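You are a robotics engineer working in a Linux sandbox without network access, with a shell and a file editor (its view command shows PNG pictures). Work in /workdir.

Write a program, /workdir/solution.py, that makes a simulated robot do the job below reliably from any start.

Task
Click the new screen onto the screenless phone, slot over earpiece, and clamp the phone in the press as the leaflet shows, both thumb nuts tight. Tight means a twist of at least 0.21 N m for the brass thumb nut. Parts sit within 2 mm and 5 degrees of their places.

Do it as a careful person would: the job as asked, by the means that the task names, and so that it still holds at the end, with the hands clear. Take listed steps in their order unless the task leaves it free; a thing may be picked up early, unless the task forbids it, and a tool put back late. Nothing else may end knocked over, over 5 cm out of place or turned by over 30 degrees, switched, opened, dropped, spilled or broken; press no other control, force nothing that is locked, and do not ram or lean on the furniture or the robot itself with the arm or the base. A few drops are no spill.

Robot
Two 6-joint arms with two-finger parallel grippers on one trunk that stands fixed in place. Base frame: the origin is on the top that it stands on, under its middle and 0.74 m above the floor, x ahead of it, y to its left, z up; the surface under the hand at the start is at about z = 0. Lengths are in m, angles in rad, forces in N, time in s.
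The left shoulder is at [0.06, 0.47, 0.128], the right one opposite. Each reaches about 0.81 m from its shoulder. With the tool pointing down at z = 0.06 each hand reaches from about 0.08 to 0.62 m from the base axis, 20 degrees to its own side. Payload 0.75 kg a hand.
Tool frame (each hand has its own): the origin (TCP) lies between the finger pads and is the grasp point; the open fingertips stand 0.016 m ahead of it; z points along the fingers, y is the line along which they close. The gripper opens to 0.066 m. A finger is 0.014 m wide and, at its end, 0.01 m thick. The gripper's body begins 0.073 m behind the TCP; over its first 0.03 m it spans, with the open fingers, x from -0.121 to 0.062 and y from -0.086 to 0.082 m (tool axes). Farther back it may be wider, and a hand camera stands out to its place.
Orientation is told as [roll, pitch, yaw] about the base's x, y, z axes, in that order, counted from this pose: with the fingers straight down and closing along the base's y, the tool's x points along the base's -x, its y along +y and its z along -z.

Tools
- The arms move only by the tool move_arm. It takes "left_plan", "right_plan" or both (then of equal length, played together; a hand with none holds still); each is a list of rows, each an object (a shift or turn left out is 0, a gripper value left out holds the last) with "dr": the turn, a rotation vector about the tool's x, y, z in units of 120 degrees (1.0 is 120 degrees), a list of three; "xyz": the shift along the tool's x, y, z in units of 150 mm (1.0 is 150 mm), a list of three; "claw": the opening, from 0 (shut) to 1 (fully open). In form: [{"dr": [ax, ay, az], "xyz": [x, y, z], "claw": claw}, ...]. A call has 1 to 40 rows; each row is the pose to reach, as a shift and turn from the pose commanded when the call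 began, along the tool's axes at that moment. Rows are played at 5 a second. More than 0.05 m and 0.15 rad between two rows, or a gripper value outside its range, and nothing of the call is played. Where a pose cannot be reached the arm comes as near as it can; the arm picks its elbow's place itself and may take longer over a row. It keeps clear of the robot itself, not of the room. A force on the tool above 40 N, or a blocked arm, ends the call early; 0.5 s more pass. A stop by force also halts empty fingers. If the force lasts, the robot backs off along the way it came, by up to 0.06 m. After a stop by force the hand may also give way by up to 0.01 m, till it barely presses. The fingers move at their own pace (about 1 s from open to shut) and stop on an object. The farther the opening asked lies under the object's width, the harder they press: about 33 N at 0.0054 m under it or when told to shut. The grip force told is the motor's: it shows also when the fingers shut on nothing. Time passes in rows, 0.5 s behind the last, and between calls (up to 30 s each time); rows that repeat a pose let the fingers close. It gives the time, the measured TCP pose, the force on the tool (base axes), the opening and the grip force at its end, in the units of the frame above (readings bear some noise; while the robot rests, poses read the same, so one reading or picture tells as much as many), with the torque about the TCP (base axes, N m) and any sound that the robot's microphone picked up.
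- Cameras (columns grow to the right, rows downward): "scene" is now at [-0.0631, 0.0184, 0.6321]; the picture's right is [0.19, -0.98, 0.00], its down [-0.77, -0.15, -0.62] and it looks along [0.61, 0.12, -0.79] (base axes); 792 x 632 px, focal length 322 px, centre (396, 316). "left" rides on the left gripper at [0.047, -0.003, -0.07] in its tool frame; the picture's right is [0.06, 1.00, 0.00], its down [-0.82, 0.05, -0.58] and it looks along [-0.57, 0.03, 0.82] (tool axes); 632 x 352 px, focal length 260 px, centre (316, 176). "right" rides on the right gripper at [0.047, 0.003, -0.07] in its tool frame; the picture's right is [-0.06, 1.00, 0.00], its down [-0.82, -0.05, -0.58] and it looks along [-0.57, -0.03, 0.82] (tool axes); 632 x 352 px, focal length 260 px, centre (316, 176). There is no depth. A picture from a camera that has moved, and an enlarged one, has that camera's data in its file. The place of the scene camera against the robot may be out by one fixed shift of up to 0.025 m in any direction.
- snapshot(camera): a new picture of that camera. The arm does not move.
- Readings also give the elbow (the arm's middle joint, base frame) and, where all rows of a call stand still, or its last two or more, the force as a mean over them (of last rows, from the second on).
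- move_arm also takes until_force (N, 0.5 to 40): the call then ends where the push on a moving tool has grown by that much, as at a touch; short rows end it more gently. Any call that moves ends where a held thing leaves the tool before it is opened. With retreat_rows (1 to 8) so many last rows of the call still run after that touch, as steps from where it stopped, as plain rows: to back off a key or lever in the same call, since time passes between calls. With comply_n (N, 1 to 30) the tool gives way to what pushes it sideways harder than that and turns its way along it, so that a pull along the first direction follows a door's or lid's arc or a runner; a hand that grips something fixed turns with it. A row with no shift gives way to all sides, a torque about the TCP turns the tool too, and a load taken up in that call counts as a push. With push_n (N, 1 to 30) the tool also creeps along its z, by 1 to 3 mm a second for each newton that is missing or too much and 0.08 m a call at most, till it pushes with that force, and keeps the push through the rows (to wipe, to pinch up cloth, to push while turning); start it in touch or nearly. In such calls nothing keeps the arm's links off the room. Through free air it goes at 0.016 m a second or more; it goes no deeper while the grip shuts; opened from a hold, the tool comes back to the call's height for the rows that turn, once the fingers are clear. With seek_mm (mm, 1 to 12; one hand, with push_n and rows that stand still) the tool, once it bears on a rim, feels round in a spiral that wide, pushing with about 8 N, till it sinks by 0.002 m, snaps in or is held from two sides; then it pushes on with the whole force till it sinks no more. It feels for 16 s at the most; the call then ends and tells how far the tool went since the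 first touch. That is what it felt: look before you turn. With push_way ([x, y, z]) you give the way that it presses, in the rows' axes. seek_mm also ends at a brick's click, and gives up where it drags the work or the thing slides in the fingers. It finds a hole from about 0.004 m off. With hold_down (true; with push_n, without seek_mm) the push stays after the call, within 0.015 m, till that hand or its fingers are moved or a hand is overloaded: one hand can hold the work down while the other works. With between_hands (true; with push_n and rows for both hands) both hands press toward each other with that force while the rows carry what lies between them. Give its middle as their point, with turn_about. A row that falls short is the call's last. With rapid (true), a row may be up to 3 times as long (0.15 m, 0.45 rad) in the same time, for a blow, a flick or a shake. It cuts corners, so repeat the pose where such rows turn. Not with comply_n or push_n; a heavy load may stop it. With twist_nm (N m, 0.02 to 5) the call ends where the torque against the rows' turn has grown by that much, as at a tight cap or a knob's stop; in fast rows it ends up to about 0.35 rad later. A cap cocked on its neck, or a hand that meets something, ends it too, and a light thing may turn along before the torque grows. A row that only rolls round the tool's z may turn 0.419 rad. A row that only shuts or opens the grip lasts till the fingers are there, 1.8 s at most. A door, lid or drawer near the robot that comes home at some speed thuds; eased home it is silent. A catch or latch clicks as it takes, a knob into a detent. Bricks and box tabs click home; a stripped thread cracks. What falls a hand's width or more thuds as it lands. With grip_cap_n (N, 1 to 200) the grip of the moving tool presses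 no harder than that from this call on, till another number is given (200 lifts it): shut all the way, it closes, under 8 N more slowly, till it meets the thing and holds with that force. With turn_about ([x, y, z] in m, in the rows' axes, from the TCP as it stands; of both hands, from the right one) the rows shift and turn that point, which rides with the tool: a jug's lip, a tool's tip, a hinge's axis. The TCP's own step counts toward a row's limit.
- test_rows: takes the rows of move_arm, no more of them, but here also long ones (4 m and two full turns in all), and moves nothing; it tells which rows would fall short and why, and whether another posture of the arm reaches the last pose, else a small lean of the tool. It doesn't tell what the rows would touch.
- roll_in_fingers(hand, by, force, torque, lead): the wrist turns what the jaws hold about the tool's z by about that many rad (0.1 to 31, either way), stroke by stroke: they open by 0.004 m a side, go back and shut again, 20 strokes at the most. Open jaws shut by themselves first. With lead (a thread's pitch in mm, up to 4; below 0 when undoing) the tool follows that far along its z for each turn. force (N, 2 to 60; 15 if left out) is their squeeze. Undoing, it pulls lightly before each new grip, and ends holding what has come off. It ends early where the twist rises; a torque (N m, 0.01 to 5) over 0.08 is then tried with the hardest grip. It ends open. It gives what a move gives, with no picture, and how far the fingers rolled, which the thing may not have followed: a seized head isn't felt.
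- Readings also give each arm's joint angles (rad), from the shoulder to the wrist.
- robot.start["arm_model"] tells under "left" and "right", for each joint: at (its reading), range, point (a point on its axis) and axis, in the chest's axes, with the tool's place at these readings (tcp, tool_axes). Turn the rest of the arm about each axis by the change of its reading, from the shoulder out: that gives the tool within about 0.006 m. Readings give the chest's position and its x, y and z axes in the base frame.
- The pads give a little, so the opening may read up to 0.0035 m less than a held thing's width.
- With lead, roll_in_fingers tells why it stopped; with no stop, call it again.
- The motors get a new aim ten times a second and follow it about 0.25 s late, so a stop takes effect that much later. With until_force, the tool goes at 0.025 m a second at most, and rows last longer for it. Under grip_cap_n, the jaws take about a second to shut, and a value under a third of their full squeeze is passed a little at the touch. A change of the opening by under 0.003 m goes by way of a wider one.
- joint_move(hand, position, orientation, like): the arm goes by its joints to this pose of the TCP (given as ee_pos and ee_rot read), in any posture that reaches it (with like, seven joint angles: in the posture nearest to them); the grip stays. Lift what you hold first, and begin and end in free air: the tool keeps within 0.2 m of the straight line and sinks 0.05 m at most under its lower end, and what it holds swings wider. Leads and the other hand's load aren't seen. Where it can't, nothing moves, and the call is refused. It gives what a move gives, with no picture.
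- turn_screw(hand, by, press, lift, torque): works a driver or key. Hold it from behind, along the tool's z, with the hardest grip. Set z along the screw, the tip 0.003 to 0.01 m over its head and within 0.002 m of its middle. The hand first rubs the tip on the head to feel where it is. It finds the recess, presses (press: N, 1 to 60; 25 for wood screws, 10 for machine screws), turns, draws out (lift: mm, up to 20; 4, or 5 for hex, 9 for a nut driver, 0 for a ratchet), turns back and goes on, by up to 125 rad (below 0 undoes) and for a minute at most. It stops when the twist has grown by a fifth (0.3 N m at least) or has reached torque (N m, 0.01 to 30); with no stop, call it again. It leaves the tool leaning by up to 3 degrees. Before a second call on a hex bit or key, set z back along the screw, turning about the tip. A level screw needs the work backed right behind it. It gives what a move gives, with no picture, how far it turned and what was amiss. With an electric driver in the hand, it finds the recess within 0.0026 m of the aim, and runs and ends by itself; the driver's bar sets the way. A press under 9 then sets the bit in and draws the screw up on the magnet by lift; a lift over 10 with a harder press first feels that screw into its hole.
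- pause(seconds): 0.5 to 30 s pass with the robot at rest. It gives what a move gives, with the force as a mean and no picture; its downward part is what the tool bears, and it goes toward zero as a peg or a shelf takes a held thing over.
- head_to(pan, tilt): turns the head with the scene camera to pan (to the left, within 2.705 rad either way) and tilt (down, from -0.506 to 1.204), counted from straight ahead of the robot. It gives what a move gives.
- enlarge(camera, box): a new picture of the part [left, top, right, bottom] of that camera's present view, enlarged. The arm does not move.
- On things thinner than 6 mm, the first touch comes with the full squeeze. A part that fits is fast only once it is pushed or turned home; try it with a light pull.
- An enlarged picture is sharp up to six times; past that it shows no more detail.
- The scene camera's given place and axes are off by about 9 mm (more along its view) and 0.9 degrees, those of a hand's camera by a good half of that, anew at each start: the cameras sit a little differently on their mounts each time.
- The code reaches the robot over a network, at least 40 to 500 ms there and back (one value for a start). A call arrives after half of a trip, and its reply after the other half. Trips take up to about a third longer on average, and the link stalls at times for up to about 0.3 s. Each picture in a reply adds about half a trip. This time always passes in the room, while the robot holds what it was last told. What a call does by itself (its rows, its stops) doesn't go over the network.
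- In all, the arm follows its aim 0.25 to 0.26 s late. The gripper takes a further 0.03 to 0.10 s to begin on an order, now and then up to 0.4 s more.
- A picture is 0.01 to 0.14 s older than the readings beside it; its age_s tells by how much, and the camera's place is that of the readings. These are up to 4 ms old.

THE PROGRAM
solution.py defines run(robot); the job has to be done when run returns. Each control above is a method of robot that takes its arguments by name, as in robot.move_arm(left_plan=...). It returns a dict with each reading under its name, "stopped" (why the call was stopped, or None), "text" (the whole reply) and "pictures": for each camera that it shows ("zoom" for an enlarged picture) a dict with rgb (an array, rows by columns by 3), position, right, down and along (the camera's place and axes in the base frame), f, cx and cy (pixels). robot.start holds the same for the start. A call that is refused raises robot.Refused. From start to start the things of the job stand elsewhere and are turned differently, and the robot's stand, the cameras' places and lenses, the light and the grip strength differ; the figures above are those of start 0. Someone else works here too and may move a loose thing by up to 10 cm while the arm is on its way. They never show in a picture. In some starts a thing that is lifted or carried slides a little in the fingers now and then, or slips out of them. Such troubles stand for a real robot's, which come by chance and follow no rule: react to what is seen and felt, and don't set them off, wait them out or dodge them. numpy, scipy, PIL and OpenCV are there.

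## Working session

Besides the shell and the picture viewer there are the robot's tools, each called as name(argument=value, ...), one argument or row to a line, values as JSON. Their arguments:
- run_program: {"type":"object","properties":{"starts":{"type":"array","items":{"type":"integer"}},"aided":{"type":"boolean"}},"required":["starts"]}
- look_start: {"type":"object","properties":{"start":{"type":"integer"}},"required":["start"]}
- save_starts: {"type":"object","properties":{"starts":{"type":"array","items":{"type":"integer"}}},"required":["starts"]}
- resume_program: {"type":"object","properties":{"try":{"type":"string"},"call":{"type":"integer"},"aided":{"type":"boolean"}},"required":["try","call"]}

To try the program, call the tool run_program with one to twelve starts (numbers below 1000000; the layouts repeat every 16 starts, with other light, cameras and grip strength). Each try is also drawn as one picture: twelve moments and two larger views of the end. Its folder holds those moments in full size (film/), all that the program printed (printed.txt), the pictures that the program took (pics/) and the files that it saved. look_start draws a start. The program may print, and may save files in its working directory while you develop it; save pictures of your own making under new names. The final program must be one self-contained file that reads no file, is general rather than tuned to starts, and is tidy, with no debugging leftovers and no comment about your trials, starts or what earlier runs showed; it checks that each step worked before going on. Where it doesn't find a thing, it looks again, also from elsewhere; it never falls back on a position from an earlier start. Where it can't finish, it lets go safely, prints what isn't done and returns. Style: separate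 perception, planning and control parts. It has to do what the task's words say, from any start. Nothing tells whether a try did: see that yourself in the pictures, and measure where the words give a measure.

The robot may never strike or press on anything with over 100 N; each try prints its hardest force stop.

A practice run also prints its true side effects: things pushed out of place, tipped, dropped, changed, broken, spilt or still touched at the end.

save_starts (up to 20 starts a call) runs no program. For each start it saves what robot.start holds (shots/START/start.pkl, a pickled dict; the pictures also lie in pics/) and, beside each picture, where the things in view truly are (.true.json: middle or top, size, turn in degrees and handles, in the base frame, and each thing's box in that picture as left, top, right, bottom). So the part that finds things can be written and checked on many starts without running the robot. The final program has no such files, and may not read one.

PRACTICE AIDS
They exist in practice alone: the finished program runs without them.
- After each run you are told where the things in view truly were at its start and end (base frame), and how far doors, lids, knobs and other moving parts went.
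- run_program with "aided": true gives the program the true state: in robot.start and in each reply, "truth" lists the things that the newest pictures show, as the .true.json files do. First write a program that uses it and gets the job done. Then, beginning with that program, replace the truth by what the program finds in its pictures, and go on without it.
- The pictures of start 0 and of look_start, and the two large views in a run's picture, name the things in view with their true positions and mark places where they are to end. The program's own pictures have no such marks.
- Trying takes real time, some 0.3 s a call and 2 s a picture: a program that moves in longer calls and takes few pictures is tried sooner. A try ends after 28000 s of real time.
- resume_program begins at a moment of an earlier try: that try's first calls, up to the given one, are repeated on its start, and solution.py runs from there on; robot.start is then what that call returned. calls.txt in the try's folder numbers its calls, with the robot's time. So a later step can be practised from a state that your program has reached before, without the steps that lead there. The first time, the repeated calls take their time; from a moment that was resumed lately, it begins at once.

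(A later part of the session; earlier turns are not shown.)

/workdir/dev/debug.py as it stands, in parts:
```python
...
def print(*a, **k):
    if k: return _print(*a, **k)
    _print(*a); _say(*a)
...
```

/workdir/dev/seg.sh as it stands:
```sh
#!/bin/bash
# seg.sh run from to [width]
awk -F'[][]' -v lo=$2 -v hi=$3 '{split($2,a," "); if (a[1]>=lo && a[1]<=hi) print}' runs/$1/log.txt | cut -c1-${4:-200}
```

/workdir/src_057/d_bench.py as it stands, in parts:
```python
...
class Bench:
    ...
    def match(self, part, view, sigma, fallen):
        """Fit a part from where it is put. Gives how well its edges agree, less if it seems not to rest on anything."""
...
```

```bash
cd /workdir; dev/seg.sh 057_start627 160 240 200 | grep -v "] *c\.\|hand moved" | cut -c1-175 | sed 's/lag \[[^]]*\]//' | head -100
```

```text
[160  412s]     l travel/carry 21 rows; at (235.3 155.5 74.1 | -0.4 -0.3 -89.9)  F [0.3, -1.2, -3.5] Tz 0.0 gap 53.7
[161  414s] held plate True c.plate:1.00/74 moved (-0.09 0.12 -0.19 | 0.23 -0.29 -0.02) in hand (-4.6 0.1 -12.9 | 0.4 -0.2 -0.2)
[162  417s]     l go/bring_over 10 rows; at (319.3 156.8 89.5 | -0.4 0.1 -89.8)  F [-0.7, 0.9, -3.0] Tz -0.06 gap 53.7
[164  425s]        part moved (0.02 -0.02 0.01 | -0.34 0.04 -0.03) in press (1.7 0.7 77.0 | -0.7 0.2 -179.8) in hand (-4.6 0.1 -12.9 | 0.0 -0.2 -0.2)
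[165  427s]     l go/bring_over 3 rows; at (318.6 155.5 80.3 | -0.2 0.1 -89.8)  F [-0.2, 0.6, -3.2] Tz 0.0 gap 53.7
[166  429s]     l nudge/settle 3 rows; at (319.3 155.8 79.0 | 0.0 0.3 -89.6)  F [-0.8, 0.5, -3.3] Tz 0.01 gap 53.7
[168  434s]        part moved (-0.03 0.01 -0.00 | -0.01 -0.04 0.01) in press (-0.2 0.7 66.1 | 0.1 0.1 -179.8) in hand (-4.6 0.1 -12.9 | 0.0 -0.2 -0.2)
[169  436s]     l nudge/settle 3 rows; at (319.8 154.7 79.1 | 0.1 -0.0 -89.7)  F [0.8, 0.0, -3.5] Tz 0.02 gap 53.7
[170  438s]     l nudge/settle 3 rows; at (319.8 154.6 79.1 | 0.1 -0.0 -89.7)  F [-0.9, 1.9, -3.4] Tz 0.0 gap 53.7
[171  439s]     l nudge/settle 3 rows; at (320.0 155.5 78.6 | 0.0 0.3 -89.7)  F [-1.6, 0.0, -3.8] Tz -0.02 gap 53.7
[173  444s]        part moved (-0.01 0.00 -0.02 | 0.01 -0.02 -0.01) in press (-0.5 -0.1 65.6 | 0.2 0.2 -179.9) in hand (-4.7 0.1 -12.9 | 0.0 -0.3 -0.2)
[174  446s]     l sink/enter 5 rows; at (319.0 156.6 66.9 | -1.0 1.6 -89.7)  F [0.1, 0.2, -4.7] Tz -0.03 gap 53.7
[176  450s]        part moved (-0.07 0.03 0.05 | -0.03 0.06 -0.02) in press (1.1 1.2 54.5 | -0.9 1.4 -179.9) in hand (-4.7 0.2 -12.9 | 0.0 -0.2 -0.3)
[177  452s]     l go/slide_down 5 rows; at (320.3 155.2 56.6 | -0.2 0.3 -89.9)  F [-0.3, 1.1, 4.2] Tz -0.01 gap 53.7
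[178  452s]     l grip/let_go/place 1 rows; at (320.9 153.6 56.6 | 0.1 -0.3 -90.0)  F [0.4, -1.7, 0.1] Tz 0.0 gap 60.9
[179  454s]     l go/let_go 5 rows; at (321.2 153.0 90.6 | -0.1 -0.3 -90.1)  F [0.9, -2.5, 0.0] Tz -0.01 gap 60.9
[181  465s]        part moved (0.12 -0.24 6.40 | -0.49 -0.10 -0.11) in press (-1.0 -0.3 43.9 | -0.5 0.0 179.8) in hand (-7.6 -1.0 -46.9 | -0.3 0.5 -0.0)
[182  470s]     l travel/hover 6 rows; at (319.5 157.0 85.0 | -0.2 0.1 -90.2)  F [-0.6, 0.3, -1.7] Tz -0.02 gap 0.0
[184  473s]        part moved (-0.01 0.05 -0.04 | 0.03 0.06 0.05) in press (-0.9 -0.3 43.9 | -0.5 0.1 179.8) in hand (-2.7 0.9 -41.3 | -0.4 -0.1 0.0)
[185  474s]     l go/hover 3 rows; at (319.5 157.8 71.8 | -0.1 0.1 -90.4)  F [-2.8, 1.8, -0.7] Tz 0.01 gap 0.0
[186  476s]     l sink/press_on 5 rows; at (319.4 158.0 70.5 | -0.5 0.3 -90.4)  F [-6.6, 7.6, 19.1] Tz -0.03 gap 0.0
[187  478s]     l go/press_on 6 rows; at (321.2 156.4 98.2 | 0.1 0.1 -90.3)  F [1.6, -1.4, 0.5] Tz 0.0 gap 0.0
[189  481s]        part moved (0.01 -0.05 0.07 | -0.07 0.01 0.00) in press (-1.0 -0.3 43.9 | -0.6 0.1 179.8) in hand (-3.5 -1.3 -54.3 | -0.8 0.0 0.1)
[190  483s]     l travel/hover 6 rows; at (319.3 157.0 82.8 | -0.5 0.1 -90.1)  F [-0.9, 1.2, -1.2] Tz 0.01 gap 0.0
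[192  488s]        part moved (-0.01 0.06 -0.06 | 0.02 -0.04 -0.03) in press (-0.9 -0.3 43.9 | -0.5 0.1 179.8) in hand (-2.5 1.5 -38.9 | -0.2 -0.1 -0.1)
[193  489s]     l go/hover 3 rows; at (321.1 156.0 72.5 | -0.1 0.1 -90.3)  F [2.4, -2.2, 0.3] Tz -0.01 gap 0.0
[194  491s]     l sink/press_on 5 rows; at (320.8 155.9 70.7 | -0.6 0.4 -90.3)  F [-6.6, 7.9, 17.7] Tz -0.06 gap 0.0
[195  492s]     l sink/press_on 5 rows; at (321.0 155.8 70.7 | -0.9 0.7 -90.3)  F [-7.9, 10.4, 22.9] Tz -0.03 gap 0.0
[196  494s]     l go/press_on 6 rows; at (320.9 156.7 98.7 | 0.1 -0.1 -90.3)  F [1.9, -2.9, 0.0] Tz 0.02 gap 0.0
[198  502s]        part moved (0.05 -0.10 0.11 | 0.04 -0.01 0.00) in press (-1.0 -0.3 44.0 | -0.5 0.1 179.8) in hand (-3.2 -1.0 -54.6 | -0.7 0.2 -0.1)
[199  504s]     l travel/hover 6 rows; at (318.0 156.6 84.1 | -0.2 0.2 -90.4)  F [-1.5, 0.5, -1.3] Tz -0.02 gap 0.0
[201  518s]        part moved (-0.05 0.12 -0.14 | 0.02 0.05 0.04) in press (-0.9 -0.4 43.8 | -0.5 0.1 179.8) in hand (-3.4 2.7 -40.4 | -0.3 -0.1 0.1)
[202  520s]     l go/hover 3 rows; at (320.2 157.1 71.8 | -0.1 0.1 -90.2)  F [-0.9, 0.3, -0.5] Tz 0.02 gap 0.0
[203  521s]     l sink/press_on 5 rows; at (320.1 157.3 70.6 | -0.5 0.1 -90.2)  F [-6.3, 5.9, 18.7] Tz -0.04 gap 0.0
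[204  522s]     l go/press_on 6 rows; at (320.5 155.7 98.2 | 0.1 0.1 -90.2)  F [2.5, -3.3, -0.3] Tz 0.04 gap 0.0
[206  531s]        part moved (0.02 -0.09 0.10 | -0.07 -0.02 -0.02) in press (-1.0 -0.3 43.9 | -0.6 0.1 179.8) in hand (-3.8 -0.6 -54.3 | -0.7 -0.1 0.0)
[207  533s]     l travel/hover 6 rows; at (319.1 156.8 84.2 | -0.4 0.1 -90.3)  F [0.1, -1.0, 0.1] Tz 0.0 gap 0.0
[209  536s]        part moved (-0.03 0.11 -0.12 | 0.03 0.01 0.00) in press (-0.9 -0.4 43.8 | -0.5 0.1 179.8) in hand (-3.0 1.6 -40.4 | -0.3 -0.1 0.1)
[210  538s]     l go/hover 3 rows; at (319.9 158.0 72.0 | 0.0 0.2 -90.1)  F [-0.4, 1.9, -0.2] Tz 0.02 gap 0.0
[211  539s]     l sink/press_on 5 rows; at (319.8 158.0 70.7 | -0.4 0.4 -90.1)  F [-7.2, 8.9, 19.2] Tz 0.02 gap 0.0
[212  540s]     l sink/press_on 5 rows; at (319.9 158.0 70.7 | -0.7 0.6 -90.1)  F [-6.7, 8.7, 23.2] Tz -0.02 gap 0.0
[213  542s]     l go/press_on 6 rows; at (321.7 157.1 98.7 | 0.0 0.0 -90.3)  F [0.9, -1.0, 0.6] Tz -0.02 gap 0.0
[215  545s]        part moved (0.04 -0.15 0.17 | -0.01 -0.04 -0.03) in press (-1.0 -0.2 44.0 | -0.5 0.0 179.8) in hand (-2.6 -1.5 -54.7 | -0.7 -0.0 0.0)
[215  545s] plan plate ('0.42', 'left', 'grasp', '(4.0 0.0 13.3 | 0.0 0.0 0.0)', 'goal', '(319.8 160.8 37.5 | 0.0 0.0 -90.1)')
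[216  546s]     l travel/pick 5 rows; at (319.2 155.4 114.9 | -1.2 0.2 -90.4)  F [1.3, 0.1, -0.2] Tz 0.0 gap 66.1
[217  548s]        tip in part [ 0.09 -2.04 55.55]
[218  550s]     l go/pick 5 rows; at (320.6 156.2 76.5 | -0.9 0.1 -90.4)  F [-1.4, 2.1, -0.2] Tz 0.01 gap 66.1
[219  551s]        tip in part [-1.09 -0.71 17.05]
[220  553s]     l go/pick 6 rows; at (319.5 155.7 55.5 | -0.9 0.1 -90.4)  F [0.9, -0.9, -0.2] Tz 0.01 gap 66.1
[221  554s]     l nudge/settle 3 rows; at (319.9 155.3 55.9 | -0.8 -0.0 -90.0)  F [-1.3, 0.3, -1.4] Tz -0.02 gap 66.1
[222  554s]     l nudge/settle 3 rows; at (320.6 154.6 56.5 | -0.8 -0.1 -90.4)  F [1.1, -1.2, 0.4] Tz 0.01 gap 66.1
[223  556s]     l grip/pick/attempt 1 rows; at (320.5 154.6 56.5 | -0.8 -0.1 -90.1)  F [-1.0, 0.9, 0.2] Tz 0.03 gap 54.1
[225  560s]        part moved (0.36 0.21 0.06 | -1.29 0.16 0.18) in press (-1.0 -0.8 44.0 | -0.2 0.1 -180.0) in hand (-4.8 0.0 -12.5 | -1.2 0.3 0.0)
[226  563s]     l go/draw_off 5 rows; at (319.9 155.4 65.9 | 1.0 -0.2 -89.9)  F [2.3, -0.6, -2.8] Tz 0.03 gap 54.1
[227  564s]     l draw_off/pick 3 rows; at (319.6 155.8 66.1 | 0.9 -0.1 -89.9)  F [-1.1, 1.7, -4.6] Tz 0.0 gap 54.1
[229  569s]        part moved (-0.40 0.05 0.06 | 1.33 -0.17 0.01) in press (-0.2 1.2 55.2 | -0.5 -0.2 179.9) in hand (-5.2 0.1 -12.4 | 0.1 0.1 0.0)
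[230  572s]     move_arm stopped: stopped in row 5 (left hand): the held thing left the tool; the commanded pose is now the measured one ['stopped in row 5 (left hand): the he
[231  573s] Trying again: the left arm was stopped in row 5 (left hand): the held thing left the tool.
[232  574s]     l grip/open_hands/back_out 1 rows; at (321.0 153.6 82.1 | 0.0 -0.6 -90.0)  F [-0.6, 0.5, -2.2] Tz -0.02 gap 66.1
[233  578s]     l travel/park 20 rows; at (299.1 470.3 221.0 | -0.1 0.2 0.1)  F [-0.3, 0.3, 0.5] Tz -0.02 gap 66.1
[236  587s] find plate True (319.8 160.9 36.8 | 0.6 -0.2 89.7) f.plate:0.79/79
[237  592s]     l travel/inspect 19 rows; at (320.6 157.7 102.2 | -0.0 0.2 -90.3)  F [1.0, -2.5, 1.1] Tz 0.04 gap 66.1
[239  597s]        part moved (-0.41 1.55 0.80 | -0.07 0.29 -0.27) in press (-0.0 0.6 37.3 | 0.5 -0.0 -0.3) in hand (-2.6 -2.3 -64.5 | 0.5 0.3 179.8)
[239  597s] === saved state 7 at call 239
[239  597s] === step 7 run the nuts down
[239  598s] plan nut ('0.18', 'left', 'grasp', '(0.0 0.0 17.8 | 0.0 0.0 0.0)', 'goal', '(319.9 244.8 55.0 | 0.0 0.0 -15.1)')
[239  598s] plan nut ('2.16', 'right', 'grasp', '(-5.4 0.0 19.9 | 0.0 -20.0 0.0)', 'goal', '(319.7 76.8 55.0 | 0.0 0.0 59.9)')
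[239  598s] plan nut ('0.18', 'left', 'grasp', '(0.0 0.0 17.8 | 0.0 0.0 0.0)', 'goal', '(319.7 76.8 55.0 | 0.0 0.0 -30.1)')
[239  598s] plan nut None
[239  599s] plan nut ('0.18', 'left', 'grasp', '(0.0 0.0 17.8 | 0.0 0.0 0.0)', 'goal', '(319.9 244.8 55.0 | 0.0 0.0 -15.1)')
[240  603s]     l travel/pick 14 rows; at (111.4 79.5 78.0 | -0.1 0.3 -90.1)  F [-0.5, 1.0, -1.3] Tz 0.02 gap 44.0
```

```bash
cd /workdir; dev/seg.sh 057_start626 133 180 200 | grep -v "] *c\.\|hand moved" | cut -c1-175 | sed 's/lag \[[^]]*\]//' | head -100; python3 - <<'E'
import glob,re,numpy as np
rows={}
for f in sorted(glob.glob('/workdir/runs/05[5-7]*/log.txt')):
    st=[(int(m.group(2)),int(m.group(1))) for m in (re.match(r'\[ *(\d+) .*=== step (\d)',l) for l in open(f)) if m]
    print(f.split('/')[-2],[b[1]-a[1] for a,b in zip(st,st[1:])])
E
```

```text
[133  373s]     l travel/carry 30 rows; at (198.9 -83.8 76.5 | 0.1 -19.8 -90.2)  F [-0.8, 0.8, -3.9] Tz 0.01 gap 53.8
[134  375s] held plate True c.plate:0.97/80 moved (1.09 -0.19 -0.13 | -0.17 -0.01 0.05) in hand (-2.6 0.0 -14.9 | -0.1 20.0 -0.0)
[135  378s]     l go/bring_over 8 rows; at (268.1 -82.9 92.0 | 0.1 -20.0 -90.0)  F [1.9, -2.1, -2.3] Tz -0.02 gap 53.8
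[137  386s]        part moved (-0.47 -0.08 -0.07 | 0.17 -0.10 0.04) in press (2.1 -0.7 76.9 | -0.3 -0.2 179.9) in hand (-3.0 -0.1 -14.8 | 0.1 19.9 0.0)
[138  389s]     l go/bring_over 3 rows; at (267.6 -84.1 82.1 | 0.1 -19.9 -89.7)  F [-1.4, 3.8, -4.2] Tz 0.0 gap 53.8
[139  390s]     l nudge/settle 3 rows; at (267.4 -84.2 82.3 | 0.2 -20.0 -90.3)  F [-1.7, 3.1, -3.1] Tz 0.04 gap 53.8
[141  395s]        part moved (0.09 -0.00 -0.01 | -0.01 0.01 0.01) in press (0.3 0.1 67.5 | 0.2 -0.1 179.9) in hand (-3.0 -0.1 -14.8 | 0.1 19.9 0.1)
[142  397s]     l sink/enter 5 rows; at (266.9 -83.4 75.8 | 0.0 -19.5 -89.9)  F [-0.1, 2.2, -2.7] Tz 0.08 gap 53.8
[144  403s]        part moved (-0.05 0.00 -0.00 | -0.05 -0.05 -0.01) in press (1.3 0.7 60.9 | -0.0 0.3 -179.9) in hand (-3.0 -0.1 -14.8 | 0.0 19.9 0.0)
[145  405s]     l sink/enter 5 rows; at (266.4 -83.7 75.7 | 0.0 -19.5 -89.9)  F [1.7, -1.8, -3.7] Tz 0.0 gap 53.8
[147  412s]        part moved (-0.32 -0.00 0.01 | 0.04 -0.07 0.01) in press (0.9 0.9 60.6 | 0.0 0.3 -179.9) in hand (-3.3 -0.1 -14.7 | 0.0 19.8 0.1)
[148  414s]     l go/enter 3 rows; at (266.5 -84.9 80.1 | -0.0 -19.6 -90.1)  F [-0.5, -0.9, -3.6] Tz -0.01 gap 53.8
[149  417s]     l nudge/settle 3 rows; at (268.5 -84.8 80.2 | 0.5 -19.6 -90.3)  F [0.7, -1.1, -3.7] Tz -0.04 gap 53.8
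[150  418s]     l nudge/settle 3 rows; at (267.7 -86.4 81.1 | 0.4 -20.1 -90.4)  F [2.2, -4.6, -2.8] Tz 0.0 gap 53.8
[152  422s]        part moved (-0.07 0.01 0.01 | -0.01 -0.02 0.01) in press (-1.4 -0.0 66.2 | 0.3 -0.3 179.8) in hand (-3.4 -0.0 -14.6 | 0.0 19.8 0.1)
[153  425s]     l sink/enter 5 rows; at (267.4 -85.3 71.1 | -0.1 -19.1 -89.9)  F [-0.2, 1.5, -4.3] Tz 0.0 gap 53.8
[155  428s]        part moved (-0.04 -0.01 0.00 | 0.04 -0.09 -0.01) in press (-0.1 -0.2 56.3 | -0.1 0.5 -180.0) in hand (-3.4 -0.1 -14.6 | 0.1 19.7 0.1)
[156  431s]     l go/slide_down 5 rows; at (268.6 -86.3 58.2 | 0.0 -19.9 -90.0)  F [2.3, -4.3, 1.5] Tz -0.05 gap 53.8
[157  431s]     l grip/let_go/place 1 rows; at (268.6 -86.4 58.4 | 0.0 -19.9 -90.0)  F [-0.2, -0.3, -1.2] Tz 0.04 gap 60.7
[158  433s]     l go/let_go 5 rows; at (269.6 -87.2 92.6 | 0.3 -20.0 -89.9)  F [0.0, -0.4, -0.1] Tz 0.0 gap 60.7
[160  439s]        part moved (0.05 -0.41 5.76 | -1.04 -0.01 0.12) in press (-1.2 -0.6 43.3 | -1.0 -0.2 -179.9) in hand (-17.3 -1.3 -46.1 | -2.0 19.0 -0.2)
[161  446s]     l travel/park 29 rows; at (299.9 469.2 221.1 | 0.1 -0.4 0.1)  F [-0.3, -0.8, -0.3] Tz 0.03 gap 60.7
[163  452s]     r travel/hover 21 rows; at (267.8 -87.0 84.6 | 0.1 -0.0 90.4)  F [0.9, -0.1, 0.1] Tz -0.03 gap 0.0
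[165  456s]        part moved (-0.23 -0.63 0.95 | -0.19 0.19 0.13) in press (-1.0 -0.0 44.2 | -1.2 -0.0 -179.7) in hand (-0.9 0.3 -40.5 | -0.9 -0.0 179.8)
[166  458s]     r go/hover 3 rows; at (268.8 -87.6 72.3 | -0.0 0.0 90.3)  F [-1.3, -2.2, -1.9] Tz 0.02 gap 0.0
[167  459s]     r sink/press_on 5 rows; at (268.8 -87.9 71.0 | 0.1 0.5 90.4)  F [-4.0, -7.4, 15.6] Tz -0.01 gap 0.0
[168  461s]     r go/press_on 6 rows; at (269.1 -87.0 99.1 | -0.0 -0.0 90.2)  F [0.7, 2.3, -0.2] Tz -0.05 gap 0.0
[170  466s]        part moved (-0.04 -0.07 0.12 | 0.00 0.08 0.05) in press (-0.9 0.1 44.3 | -1.2 0.1 -179.7) in hand (-0.7 1.8 -54.8 | -1.1 0.1 -179.9)
[171  469s]     r travel/hover 6 rows; at (267.4 -81.4 83.4 | -0.1 0.1 90.4)  F [-0.8, -1.4, -0.6] Tz 0.04 gap 0.0
[173  474s]        part moved (0.10 0.09 -0.14 | 0.04 0.04 0.03) in press (-1.0 -0.0 44.2 | -1.2 0.1 -179.7) in hand (-6.5 0.2 -39.3 | -1.2 0.3 -180.0)
[174  475s]     r go/hover 3 rows; at (267.5 -81.1 73.0 | -0.0 -0.0 90.4)  F [0.7, 1.2, -0.6] Tz 0.02 gap 0.0
[175  477s]     r sink/press_on 5 rows; at (267.8 -80.7 71.0 | -0.0 0.2 90.5)  F [-2.7, -5.4, 11.8] Tz -0.04 gap 0.0
[176  479s]     r sink/press_on 5 rows; at (267.5 -80.8 64.6 | 0.6 1.3 90.5)  F [-1.6, -4.4, 10.9] Tz 0.0 gap 0.0
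[177  481s]     r go/press_on 6 rows; at (268.0 -80.6 99.7 | -0.0 -0.0 90.4)  F [1.2, 2.0, -0.2] Tz 0.03 gap 0.0
[179  487s]        part moved (-0.57 0.03 -6.20 | -0.00 -0.05 -0.27) in press (-0.5 0.1 38.0 | -1.2 0.1 -179.9) in hand (-7.8 0.3 -63.0 | -1.6 -0.8 179.9)
[179  487s] === saved state 7 at call 179
[179  487s] === step 7 run the nuts down
[179  488s] plan nut ('0.34', 'right', 'grasp', '(0.0 0.0 17.8 | 0.0 0.0 0.0)', 'goal', '(267.5 -2.8 55.0 | 0.0 0.0 45.0)')
[179  490s] plan nut ('0.47', 'right', 'grasp', '(0.0 0.0 17.8 | 0.0 0.0 0.0)', 'goal', '(267.6 -170.8 55.0 | 0.0 0.0 15.0)')
[179  492s] plan nut ('0.39', 'right', 'grasp', '(0.0 0.0 17.8 | 0.0 0.0 0.0)', 'goal', '(267.6 -170.8 55.0 | 0.0 0.0 15.0)')
[179  494s] plan nut ('0.42', 'right', 'grasp', '(0.0 0.0 17.8 | 0.0 0.0 0.0)', 'goal', '(267.5 -2.8 55.0 | 0.0 0.0 45.0)')
[179  496s] plan nut ('0.34', 'right', 'grasp', '(0.0 0.0 17.8 | 0.0 0.0 0.0)', 'goal', '(267.5 -2.8 55.0 | 0.0 0.0 45.0)')
[180  503s]     r travel/pick 16 rows; at (44.5 -278.7 79.1 | 0.1 -0.0 60.0)  F [0.2, -1.4, 0.1] Tz -0.02 gap 44.7
055_start600 [13, 25, 33, 21, 16, 31, 22, 112]
055_start601 [13, 22, 39, 20, 16, 27, 27, 117]
055_start602 [13, 28, 27, 23, 18, 28, 25, 118]
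055_start603 [16, 29, 27, 21, 8, 42, 26, 117]
055_start604 [13, 32, 24, 25, 8, 27, 104, 126]
055_start605 [13, 22]
055_start606 [13, 22, 24, 19, 8, 42, 25, 116]
055_start607 [13, 24, 32, 22, 10, 22, 27, 116]
055_start608 [15, 22, 26, 34, 10, 22, 25, 108]
055_start609 [14, 26, 24, 36, 20, 24, 23, 115]
056_start602 [17, 29, 37, 31, 10, 25, 26, 108]
056_start605 [17, 24, 24, 22, 10, 22, 25, 112]
056_start610 [18, 23, 24, 22, 8, 26, 35, 136]
056_start611 [17, 30, 22, 26, 8, 24, 22, 108]
056_start612 [19, 25, 23, 31, 8, 23, 23, 113]
056_start613 [18, 50, 25, 83, 8, 27, 36, 115]
056_start614 [17, 27, 27, 20, 10, 22, 29, 134]
056_start615 [21, 26, 25, 20, 20, 25, 88, 122]
056_start616 [17, 25, 27, 19, 10, 23, 23, 110]
056_start617 [17, 24, 27, 22, 8, 27, 25, 119]
057_start618 [17, 26, 29, 40, 25, 22, 22, 108]
057_start619 [21, 24, 22, 24, 8, 43, 28, 112]
057_start620 [17, 27, 26, 23, 8, 24, 22, 109]
057_start621 [17, 25, 26, 20, 10, 23, 23, 120]
057_start622 [19, 24, 24, 22, 8, 24, 23, 142]
057_start623 [17, 25, 23, 24, 10, 31, 23, 114]
057_start624 [17, 24, 27, 19, 18, 43, 26, 114]
057_start625 [17, 28, 30, 25, 20, 33, 39, 124]
057_start626 [18, 24, 24, 20, 8, 32, 53, 119]
057_start627 [18, 26, 21, 39, 24, 25, 86, 118]
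```

```bash
cd /workdir && cat build.sh && diff -r src src_057 && echo same && wc -l src/*.py && awk 'length>120' src/*.py | head
```

```text
#!/bin/bash
# build.sh final | build.sh dev [RESUME tuple] [LAST] [experiment file]
cd /workdir
cat src/*.py > solution.py
if [ "$1" != final ]; then
  cat dev/debug.py >> solution.py
  echo "RESUME = ${2:-None}" >> solution.py; echo "LAST = ${3:-99}" >> solution.py
  [ -n "$4" ] && cat "$4" >> solution.py
fi
python3 -c "compile(open('/workdir/solution.py').read(),'s','exec')" && wc -l solution.py
same
   230 src/a_head.py
   172 src/b_shapes.py
   388 src/c_vision.py
   365 src/d_bench.py
   355 src/e_control.py
   289 src/f_plan.py
   696 src/g_job.py
  2495 total
```

```bash
cd /workdir && cat src/a_head.py src/b_shapes.py
```

```text
"""Fit a new screen to a phone and clamp it in the screen press.

The program has four parts: geometry (poses and the shapes of the things),
perception (finding those shapes in pictures), control (moving the soft arms
precisely) and planning (grasps and the steps of the leaflet).
"""
import re
from collections import namedtuple
from functools import lru_cache, partial
from itertools import product
from operator import itemgetter

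import cv2
import numpy as np
from scipy.spatial import ConvexHull
from scipy.spatial.transform import Rotation

MM = 1e-3
DEG = np.pi / 180
FIRST = itemgetter(0)


# =============================================================================
# Geometry
# =============================================================================

def pose(position=(0, 0, 0), turn=(0, 0, 0)):
    """A 4 x 4 pose from a position and a rotation vector."""
    T = np.eye(4)
    T[:3, :3] = cv2.Rodrigues(np.array(turn, float))[0]
    T[:3, 3] = position
    return T


def inv(T):
    out = np.eye(4)
    out[:3, :3] = T[:3, :3].T
    out[:3, 3] = -T[:3, :3].T @ T[:3, 3]
    return out


def between(A, B):
    """Shift and turn (six numbers) from pose A to pose B, in A's axes."""
    D = inv(A) @ B
    return np.r_[D[:3, 3], Rotation.from_matrix(D[:3, :3]).as_rotvec()]


def moved(T, step):
    """The pose T after a shift and turn in its own axes."""
    return T @ pose(step[:3], step[3:])


def shifted(T, shift):
    """The pose T after a shift in the base's axes."""
    return pose(shift) @ T


def raised(T, height):
    return shifted(T, (0, 0, height))


def apply(T, points):
    return np.asarray(points, float) @ T[:3, :3].T + T[:3, 3]


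def flat(x, y, z, yaw):
    return pose((x, y, z), (0, 0, yaw))


def yaw_of(T):
    return np.arctan2(T[1, 0], T[0, 0])


def tilt_of(T):
    return np.arccos(np.clip(T[2, 2], -1, 1))


def wrap(angle):
    return (angle + np.pi) % (2 * np.pi) - np.pi


def norm(v):
    return float(np.linalg.norm(v))


def is_within(step, shift, turn):
    return norm(step[:3]) < shift and norm(step[3:]) < turn


def spread(xy, z, tilt, yaw):
    """Standard deviations of a pose, given in mm and degrees."""
    return np.array([xy * MM, xy * MM, z * MM, tilt * DEG, tilt * DEG, yaw * DEG])


ANY = (0, 0, 0)
LIGHTER = (0.58, 0.58, 0.58)
DARKER = (-0.58, -0.58, -0.58)
BLUER = (-0.7, 0, 0.7)
LESS_RED = (-0.8, 0.6, 0)
REDDER = (1, 0, 0)


class Shape:
    """What a camera can see of a thing. Sizes are given in mm and kept in m.

    Edges are points with a tangent. Their contrast is the change of colour
    from the left of the tangent to its right, or ANY. Rods are upright
    cylinders, whose outline depends on the view. Solids hide what is behind
    them. Patches (class, weight, x0, x1, y0, y1) tell the colours from above.
    """

    def __init__(self, length=0.0, width=0.0, top=0.0, symmetry=np.pi):
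        self.length, self.width, self.top = length * MM, width * MM, top * MM
        self.symmetry = symmetry
        self.edges = np.zeros((0, 10))
        self.rods = []
        self.solids = []
        self.corners = []
        self.patches = []

    def _add(self, points, tangents, contrast, weight):
        rest = np.tile(np.r_[contrast, weight], (len(points), 1))
        self.edges = np.vstack([self.edges, np.c_[points * MM, tangents, rest]])

    def line(self, a, b, count, contrast=ANY, weight=1.0):
        a, b = np.array(a, float), np.array(b, float)
        t = (np.arange(count) + 0.8) / (count + 0.6)
        self._add(a + t[:, None] * (b - a), np.tile((b - a) / norm(b - a), (count, 1)), contrast, weight)

    def ring(self, x, y, z, radius, count, contrast=ANY, weight=1.0, start=0.0, sweep=2 * np.pi):
        a = start + sweep * (np.arange(count) + 0.5) / count
        points = np.c_[x + radius * np.cos(a), y + radius * np.sin(a), np.full(count, z)]
        self._add(points, np.c_[-np.sin(a), np.cos(a), np.zeros(count)], contrast, weight)

    def frame(self, x0, x1, y0, y1, z, counts, contrast=ANY, weight=1.0, corner=0.0):
        """A level rectangle, with round corners if their radius is given."""
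        c = corner
        self.line((x0 + c, y0, z), (x1 - c, y0, z), counts[0], contrast, weight)
        self.line((x1, y0 + c, z), (x1, y1 - c, z), counts[1], contrast, weight)
        self.line((x1 - c, y1, z), (x0 + c, y1, z), counts[0], contrast, weight)
        self.line((x0, y1 - c, z), (x0, y0 + c, z), counts[1], contrast, weight)
        if c:
            for k, (x, y) in enumerate([(x1 - c, y1 - c), (x0 + c, y1 - c), (x0 + c, y0 + c), (x1 - c, y0 + c)]):
                self.ring(x, y, z, c, 3, contrast, weight, k * np.pi / 2, np.pi / 2)

    def rod(self, x, y, z0, z1, radius, count, weight=1.0):
        self.rods.append((x * MM, y * MM, z0 * MM, z1 * MM, radius * MM, count, weight))

    def hull(self, points):
        self.corners.append(np.array(points, float) * MM)
        self.solids.append(np.unique(ConvexHull(self.corners[-1]).equations.round(7), axis=0))

    def block(self, x0, x1, y0, y1, z0, z1, corner=0.0):
        c = 0.6 * corner
        outline = [(x, y) for x in (x0 + c, x1 - c) for y in (y0, y1)]
        outline += [(x, y) for x in (x0, x1) for y in (y0 + c, y1 - c)]
        self.hull([(x, y, z) for x, y in outline for z in (z0, z1)])

    def drum(self, x, y, z0, z1, radius):
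        angles = np.arange(16) * np.pi / 8
        self.hull([(x + radius * np.cos(a), y + radius * np.sin(a), z) for a in angles for z in (z0, z1)])

    def sole(self, inset=0.0):
        """Points all over the underside."""
        x, y = self.length / 2 - inset, self.width / 2 - inset
        points = np.array([(a, b, 0) for a in np.linspace(-x, x, int(x / (4 * MM)) + 3) for b in np.linspace(-y, y, 7)])
        return points if self.symmetry else points[np.linalg.norm(points, axis=1) < 1.01 * x]

    def lowest(self, T):
        """The height of the lowest corner at a pose."""
        return apply(T, np.vstack(self.corners))[:, 2].min()

    def edges_from(self, eye):
        """All edges, with the rods' outlines as seen from a point."""
        parts = [self.edges]
        for x, y, z0, z1, radius, count, weight in self.rods:
            bearing = np.arctan2(eye[1] - y, eye[0] - x)
            half = np.arccos(min(1.0, radius / max(np.hypot(eye[0] - x, eye[1] - y), 1e-6)))
            for a in (bearing - half, bearing + half):
                rows = np.tile([x + radius * np.cos(a), y + radius * np.sin(a), 0, 0, 0, 1, *ANY, weight], (count, 1))
                rows[:, 2] = z0 + (z1 - z0) * (np.arange(count) + 0.5) / count
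                parts.append(rows)
        return np.vstack(parts)


class Body:
    """A shape (or a camera) with its pose, which may ride on another body."""

    def __init__(self, name, shape=None, local=None, parent=None):
        self.name, self.shape, self.parent = name, shape, parent
        self.local = np.eye(4) if local is None else local

    @property
    def world(self):
        return self.local if self.parent is None else self.parent.world @ self.local

    def attach(self, parent):
        world = self.world
        self.parent = parent
        self.put(world)

    def put(self, world):
        self.local = world if self.parent is None else inv(self.parent.world) @ world

    def rides_on(self, other):
        return self is other or (self.parent is not None and self.parent.rides_on(other))

    def distance(self, points):
        """How far the nearest of the points is from the solids (negative inside)."""
        local = apply(inv(self.world), points)
        return min((local @ planes[:, :3].T + planes[:, 3]).max(axis=1).min() for planes in self.shape.solids)

    def tops(self, points):
        """How high the solids reach above the table at the points' places."""
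        T, tops = inv(self.world), np.zeros(len(points))
        feet = apply(T, points * (1, 1, 0))
        for planes in self.shape.solids:
            slope = planes[:, :3] @ T[:3, 2]
            slope[np.abs(slope) < 1e-6] = 1e-6
            z = -(feet @ planes[:, :3].T + planes[:, 3]) / slope
            high, low = z[:, slope > 0].min(axis=1), z[:, slope < 0].max(axis=1)
            tops = np.maximum(tops, high * (high > low))
        return tops


def level_over(body, height):
    """A level pose over a body, at a height above the table."""
    return flat(*body.world[:2, 3], height, yaw_of(body.world))


STUD_X, STUD_TOP = 84 * MM, 61 * MM
RIB_TOP, RIB_SPACING = 14 * MM, 82 * MM
THREAD_LEAD = 1.25 * MM / (2 * np.pi)
WHEEL_MIDDLE = np.array([0, 0, 9.9]) * MM
FINGER_TIP = np.array([4.0, 0, 15.8]) * MM
FULL_GAP = 66 * MM


def surround(colour, half_length, half_width, weight, pieces=1):
    """Patches that ask for another colour all round a rectangle, whose long sides may be cut in pieces."""
    x, y, cuts = half_length, half_width, np.linspace(-half_length, half_length, pieces + 1)
    boxes = [(a, b, *side) for a, b in zip(cuts, cuts[1:]) for side in ((y + 5, y + 9), (-y - 9, -y - 5))]
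    boxes += [(x + 5, x + 9, -y, y), (-x - 9, -x - 5, -y, y)]
    return [(colour, -weight / len(boxes), *box) for box in boxes]


def press_shape():
    x, y = 111.65, 45.25
    s = Shape(2 * x, 2 * y, 14)
    s.frame(-x, x, -y, y, 13.3, (30, 14))
    s.frame(-x, x, -y, y, 0.5, (14, 6), weight=0.3)
    s.block(-x, x, -y, y, 0, 13.3)
    for k in (-1, 1):
        s.line((k * 133.5, -11.7, 5.5), (k * 133.5, 11.7, 5.5), 5)
        for j in (-1, 1):
            s.line((k * x, j * 11.7, 5.5), (k * 133.5, j * 11.7, 5.5), 4)
        s.ring(k * 124, 0, 8.8, 4.5, 10, weight=0.5)
        s.block(k * x, k * 133.5, -11.7, 11.7, 0, 5.4)
        s.rod(k * 84, 0, 15, 58.8, 3.9, 16)
        s.ring(k * 84, 0, 13.8, 3.9, 12)
        s.ring(k * 84, 0, 43.6, 3.9, 12, weight=0.5)
        s.ring(k * 84, 0, 60.8, 2.9, 12)
        s.drum(k * 84, 0, 13.8, 58.8, 3.9)
    s.patches = [('grey', 1, -108, 108, -42, 42)] + surround('grey', 111, 45, 0.9)
    return s


def mould_shape():
    x, y, floor, wall = 96.9, 25.9, 7.7, 11.8
    s = Shape(2 * x, 2 * y, 8)
    s.block(-x, x, -y, y, 0, floor)
    for k in (-1, 1):
        s.ring(k * 84, 0, floor, 4.87, 16)
        for z, weight in ((floor, 1), (0.2, 0.4)):
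            s.line((k * x, -y, z), (k * x, y, z), 10, weight=weight)
            s.line((-48.8, k * y, z), (48.8, k * y, z), 18, weight=weight)
            for j in (-1, 1):
                s.line((k * 65.7, j * y, z), (k * x, j * y, z), 6, weight=weight)
        for end in (64, 65.7):
            s.line((k * end, -30, wall), (k * end, 30, wall), 8, weight=0.5)
        s.block(k * 48.8, k * 65.7, -32.8, 32.8, 0, floor)
        s.block(k * 64, k * 65.7, -32.8, 32.8, 0, wall)
        for j in (-1, 1):
            s.line((k * 48.8, j * 32.8, wall), (k * 65.7, j * 32.8, wall), 4)
            s.line((k * 48.8, j * 32.8, 0.2), (k * 65.7, j * 32.8, 0.2), 4, weight=0.4)
            s.line((k * 48.8, j * 31, wall), (k * 64, j * 31, wall), 3, weight=0.4)
            s.line((k * 48.8, j * y, floor), (k * 48.8, j * 30, floor), 2)
            s.block(k * 48.8, k * 65.7, j * 31, j * 32.8, 0, wall)
    s.patches = [('green', 1, -94, 94, -22, 22)] + surround('green', 97, 29, 0.5)
    return s


def slab_shape(x, y, top, colour):
    """The pad or the plate: a slab with a hole for each stud."""
    s = Shape(2 * x, 2 * y, top)
    s.frame(-x, x, -y, y, top - 0.3, (32, 12))
    s.frame(-x, x, -y, y, 0.25, (24, 8), weight=0.4)
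    s.block(-x, x, -y, y, 0, top - 0.3)
    for k in (-1, 1):
        s.ring(k * 84, 0, top - 0.3, 4.85, 16)
    s.patches = [(colour, 1, 3 - x, x - 3, 3 - y, y - 3)] + surround(colour, x, y + 3, 1.4, pieces=2)
    return s


def phone_shape():
    """The open phone, with its earpiece toward -x."""
    x, y, floor = 62.45, 29.42, 5.5
    s = Shape(2 * x, 2 * y, floor, symmetry=2 * np.pi)
    s.frame(-x, x, -y, y, 6.7, (18, 8), LESS_RED, 0.5, corner=7.9)
    s.frame(-58.67, 58.67, -25.58, 25.58, floor, (18, 8), DARKER, 0.7, corner=4.7)
    s.frame(-22.05, 46.1, -20, 20, floor, (16, 10), LIGHTER)
    s.frame(-44.1, -30.1, -14, 14, floor, (4, 8), BLUER)
    s.frame(-56.1, -51.1, -8, 8, floor, (1, 4), LIGHTER)
    s.ring(-53.6, 15, floor, 2.3, 8, LIGHTER)
    s.block(-x, x, -y, y, 0, floor, corner=7.9)
    s.patches = [('brass', 0.6, -42, -32, -12, 12), ('dim', 0.4, -19, 43, -17, 17), ('brass', -0.5, -24, 50, -22, 22),
                 ('brass', -0.3, -58, -50, -20, 20), ('dark', -0.2, -28, -25, -20, 20), ('dark', -0.2, 49, 55, -20, 20)]
    return s


def screen_shape():
    """The screen, with its slot toward -x."""
    x, y, top = 61, 28.13, 2
    s = Shape(2 * x, 2 * y, top, symmetry=2 * np.pi)
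    s.frame(-x, x, -y, y, top, (18, 10), DARKER, 0.7, corner=7)
    s.frame(-45.76, 45.76, -25.3, 25.3, top, (20, 12), LIGHTER)
    s.frame(47.8, 57.7, -26.8, -15, top, (3, 3), REDDER)
    s.frame(-54.75, -51.9, -5.5, 5.5, top, (0, 3), LIGHTER)
    s.ring(-53.3, 14.9, top, 1.57, 6, LIGHTER)
    s.block(-x, x, -y, y, 0, top, corner=7)
    s.patches = [('dim', 0.35, -42, 42, -22, 22), ('white', 0.2, -58, -49, -24, -10), ('white', 0.2, 49, 58, -8, 24),
                 ('green', 0.25, 50, 56, -24, -16), ('green', -0.3, -58, 44, -24, 24),
                 ('white', -0.2, -42, 42, -22, 22)]
    return s


def nut_shape():
    """A thumb nut: a wheel with a hub under it."""
    s = Shape(30, 30, 16, symmetry=0)
    s.ring(0, 0, 15.55, 15, 40)
    s.ring(0, 0, 15.55, 4.35, 16)
    s.ring(0, 0, 4.2, 15, 32, weight=0.6)
    s.ring(0, 0, 0.1, 8.7, 24)
    s.ring(0, 0, 0.1, 4.35, 16)
    s.rod(0, 0, 5, 14.5, 15, 4, 0.5)
    s.drum(0, 0, 4.2, 15.55, 15)
    s.drum(0, 0, 0.1, 4.2, 8.7)
    s.patches = [('brass or glare', 1, -10, 10, -10, 10)] + surround('brass or glare', 15, 15, 0.7)
    return s


def mat_shape(x, y, rows, half_length):
    """A mat with its middle at x, y, and the raised blocks on which parts are laid out."""
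    s = Shape()
    s.block(x - 115, x + 115, y - 125, y + 125, 0, 4)
    for row in rows:
        s.block(-half_length, half_length, row - 21.5, row + 21.5, 0, 14)
    return s


def robot_shape(shoulders):
    """The feet of the mast and of the arms."""
    s = Shape()
    s.drum(0, 0, 0, 250, 30)
    s.drum(0, 0, 0, 25, 60)
    for x, y, _ in shoulders:
        s.drum(x / MM, y / MM, 0, 180, 92)
        s.drum(x / MM, y / MM, 0, 20, 105)
    return s


def finger_shape(k):
    """The finger on the tool's side k (1 or -1), in the tool's axes with the gripper shut."""
    s = Shape()
    s.line((8, -k * 0.13, 15.85), (-0.84, -k * 0.2, 15.72), 10)
    s.line((-0.84, -k * 0.2, 15.72), (-18.88, k * 4.73, -35), 30)
    s.line((8.82, k * 2.0, 15.84), (16.1, k * 17.4, -20), 30)
    s.line((2.4, k * 1.9, -1.3), (7.16, k * 4.15, -25), 12)
    return s


def blade_shape(k):
    """The room that a finger takes, a little widened."""
    s = Shape()
    s.hull([(x, k * y, z) for x, y, z in [(-1.5, -0.8, 16.5), (9.6, -0.8, 16.5), (-1.5, 2.8, 16.5), (9.6, 2.8, 16.5),
                                         (-27, 6, -55), (-27, 28, -55), (24, 6, -55), (24, 30, -55),
                                         (18, 20, -22), (-15, 20, -22)]])
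    s.block(10, 27, k * 3, k * 27, -55, -30)
    s.block(-30, 28, k * 3, k * 45, -75, -55)
    return s


def gripper_shape():
    """The room that the gripper's body takes: rail, housing, camera and wrist."""
    s = Shape()
    s.block(-30, 30, -86, 86, -105, -73)
    s.block(-121, -30, -30, 30, -150, -73)
    s.hull([(x, y, z) for x, z in [(30, -82), (64, -58), (77, -77), (43, -101)] for y in (-22, 22)])
    s.block(-40, 40, -45, 45, -240, -105)
    return s
```

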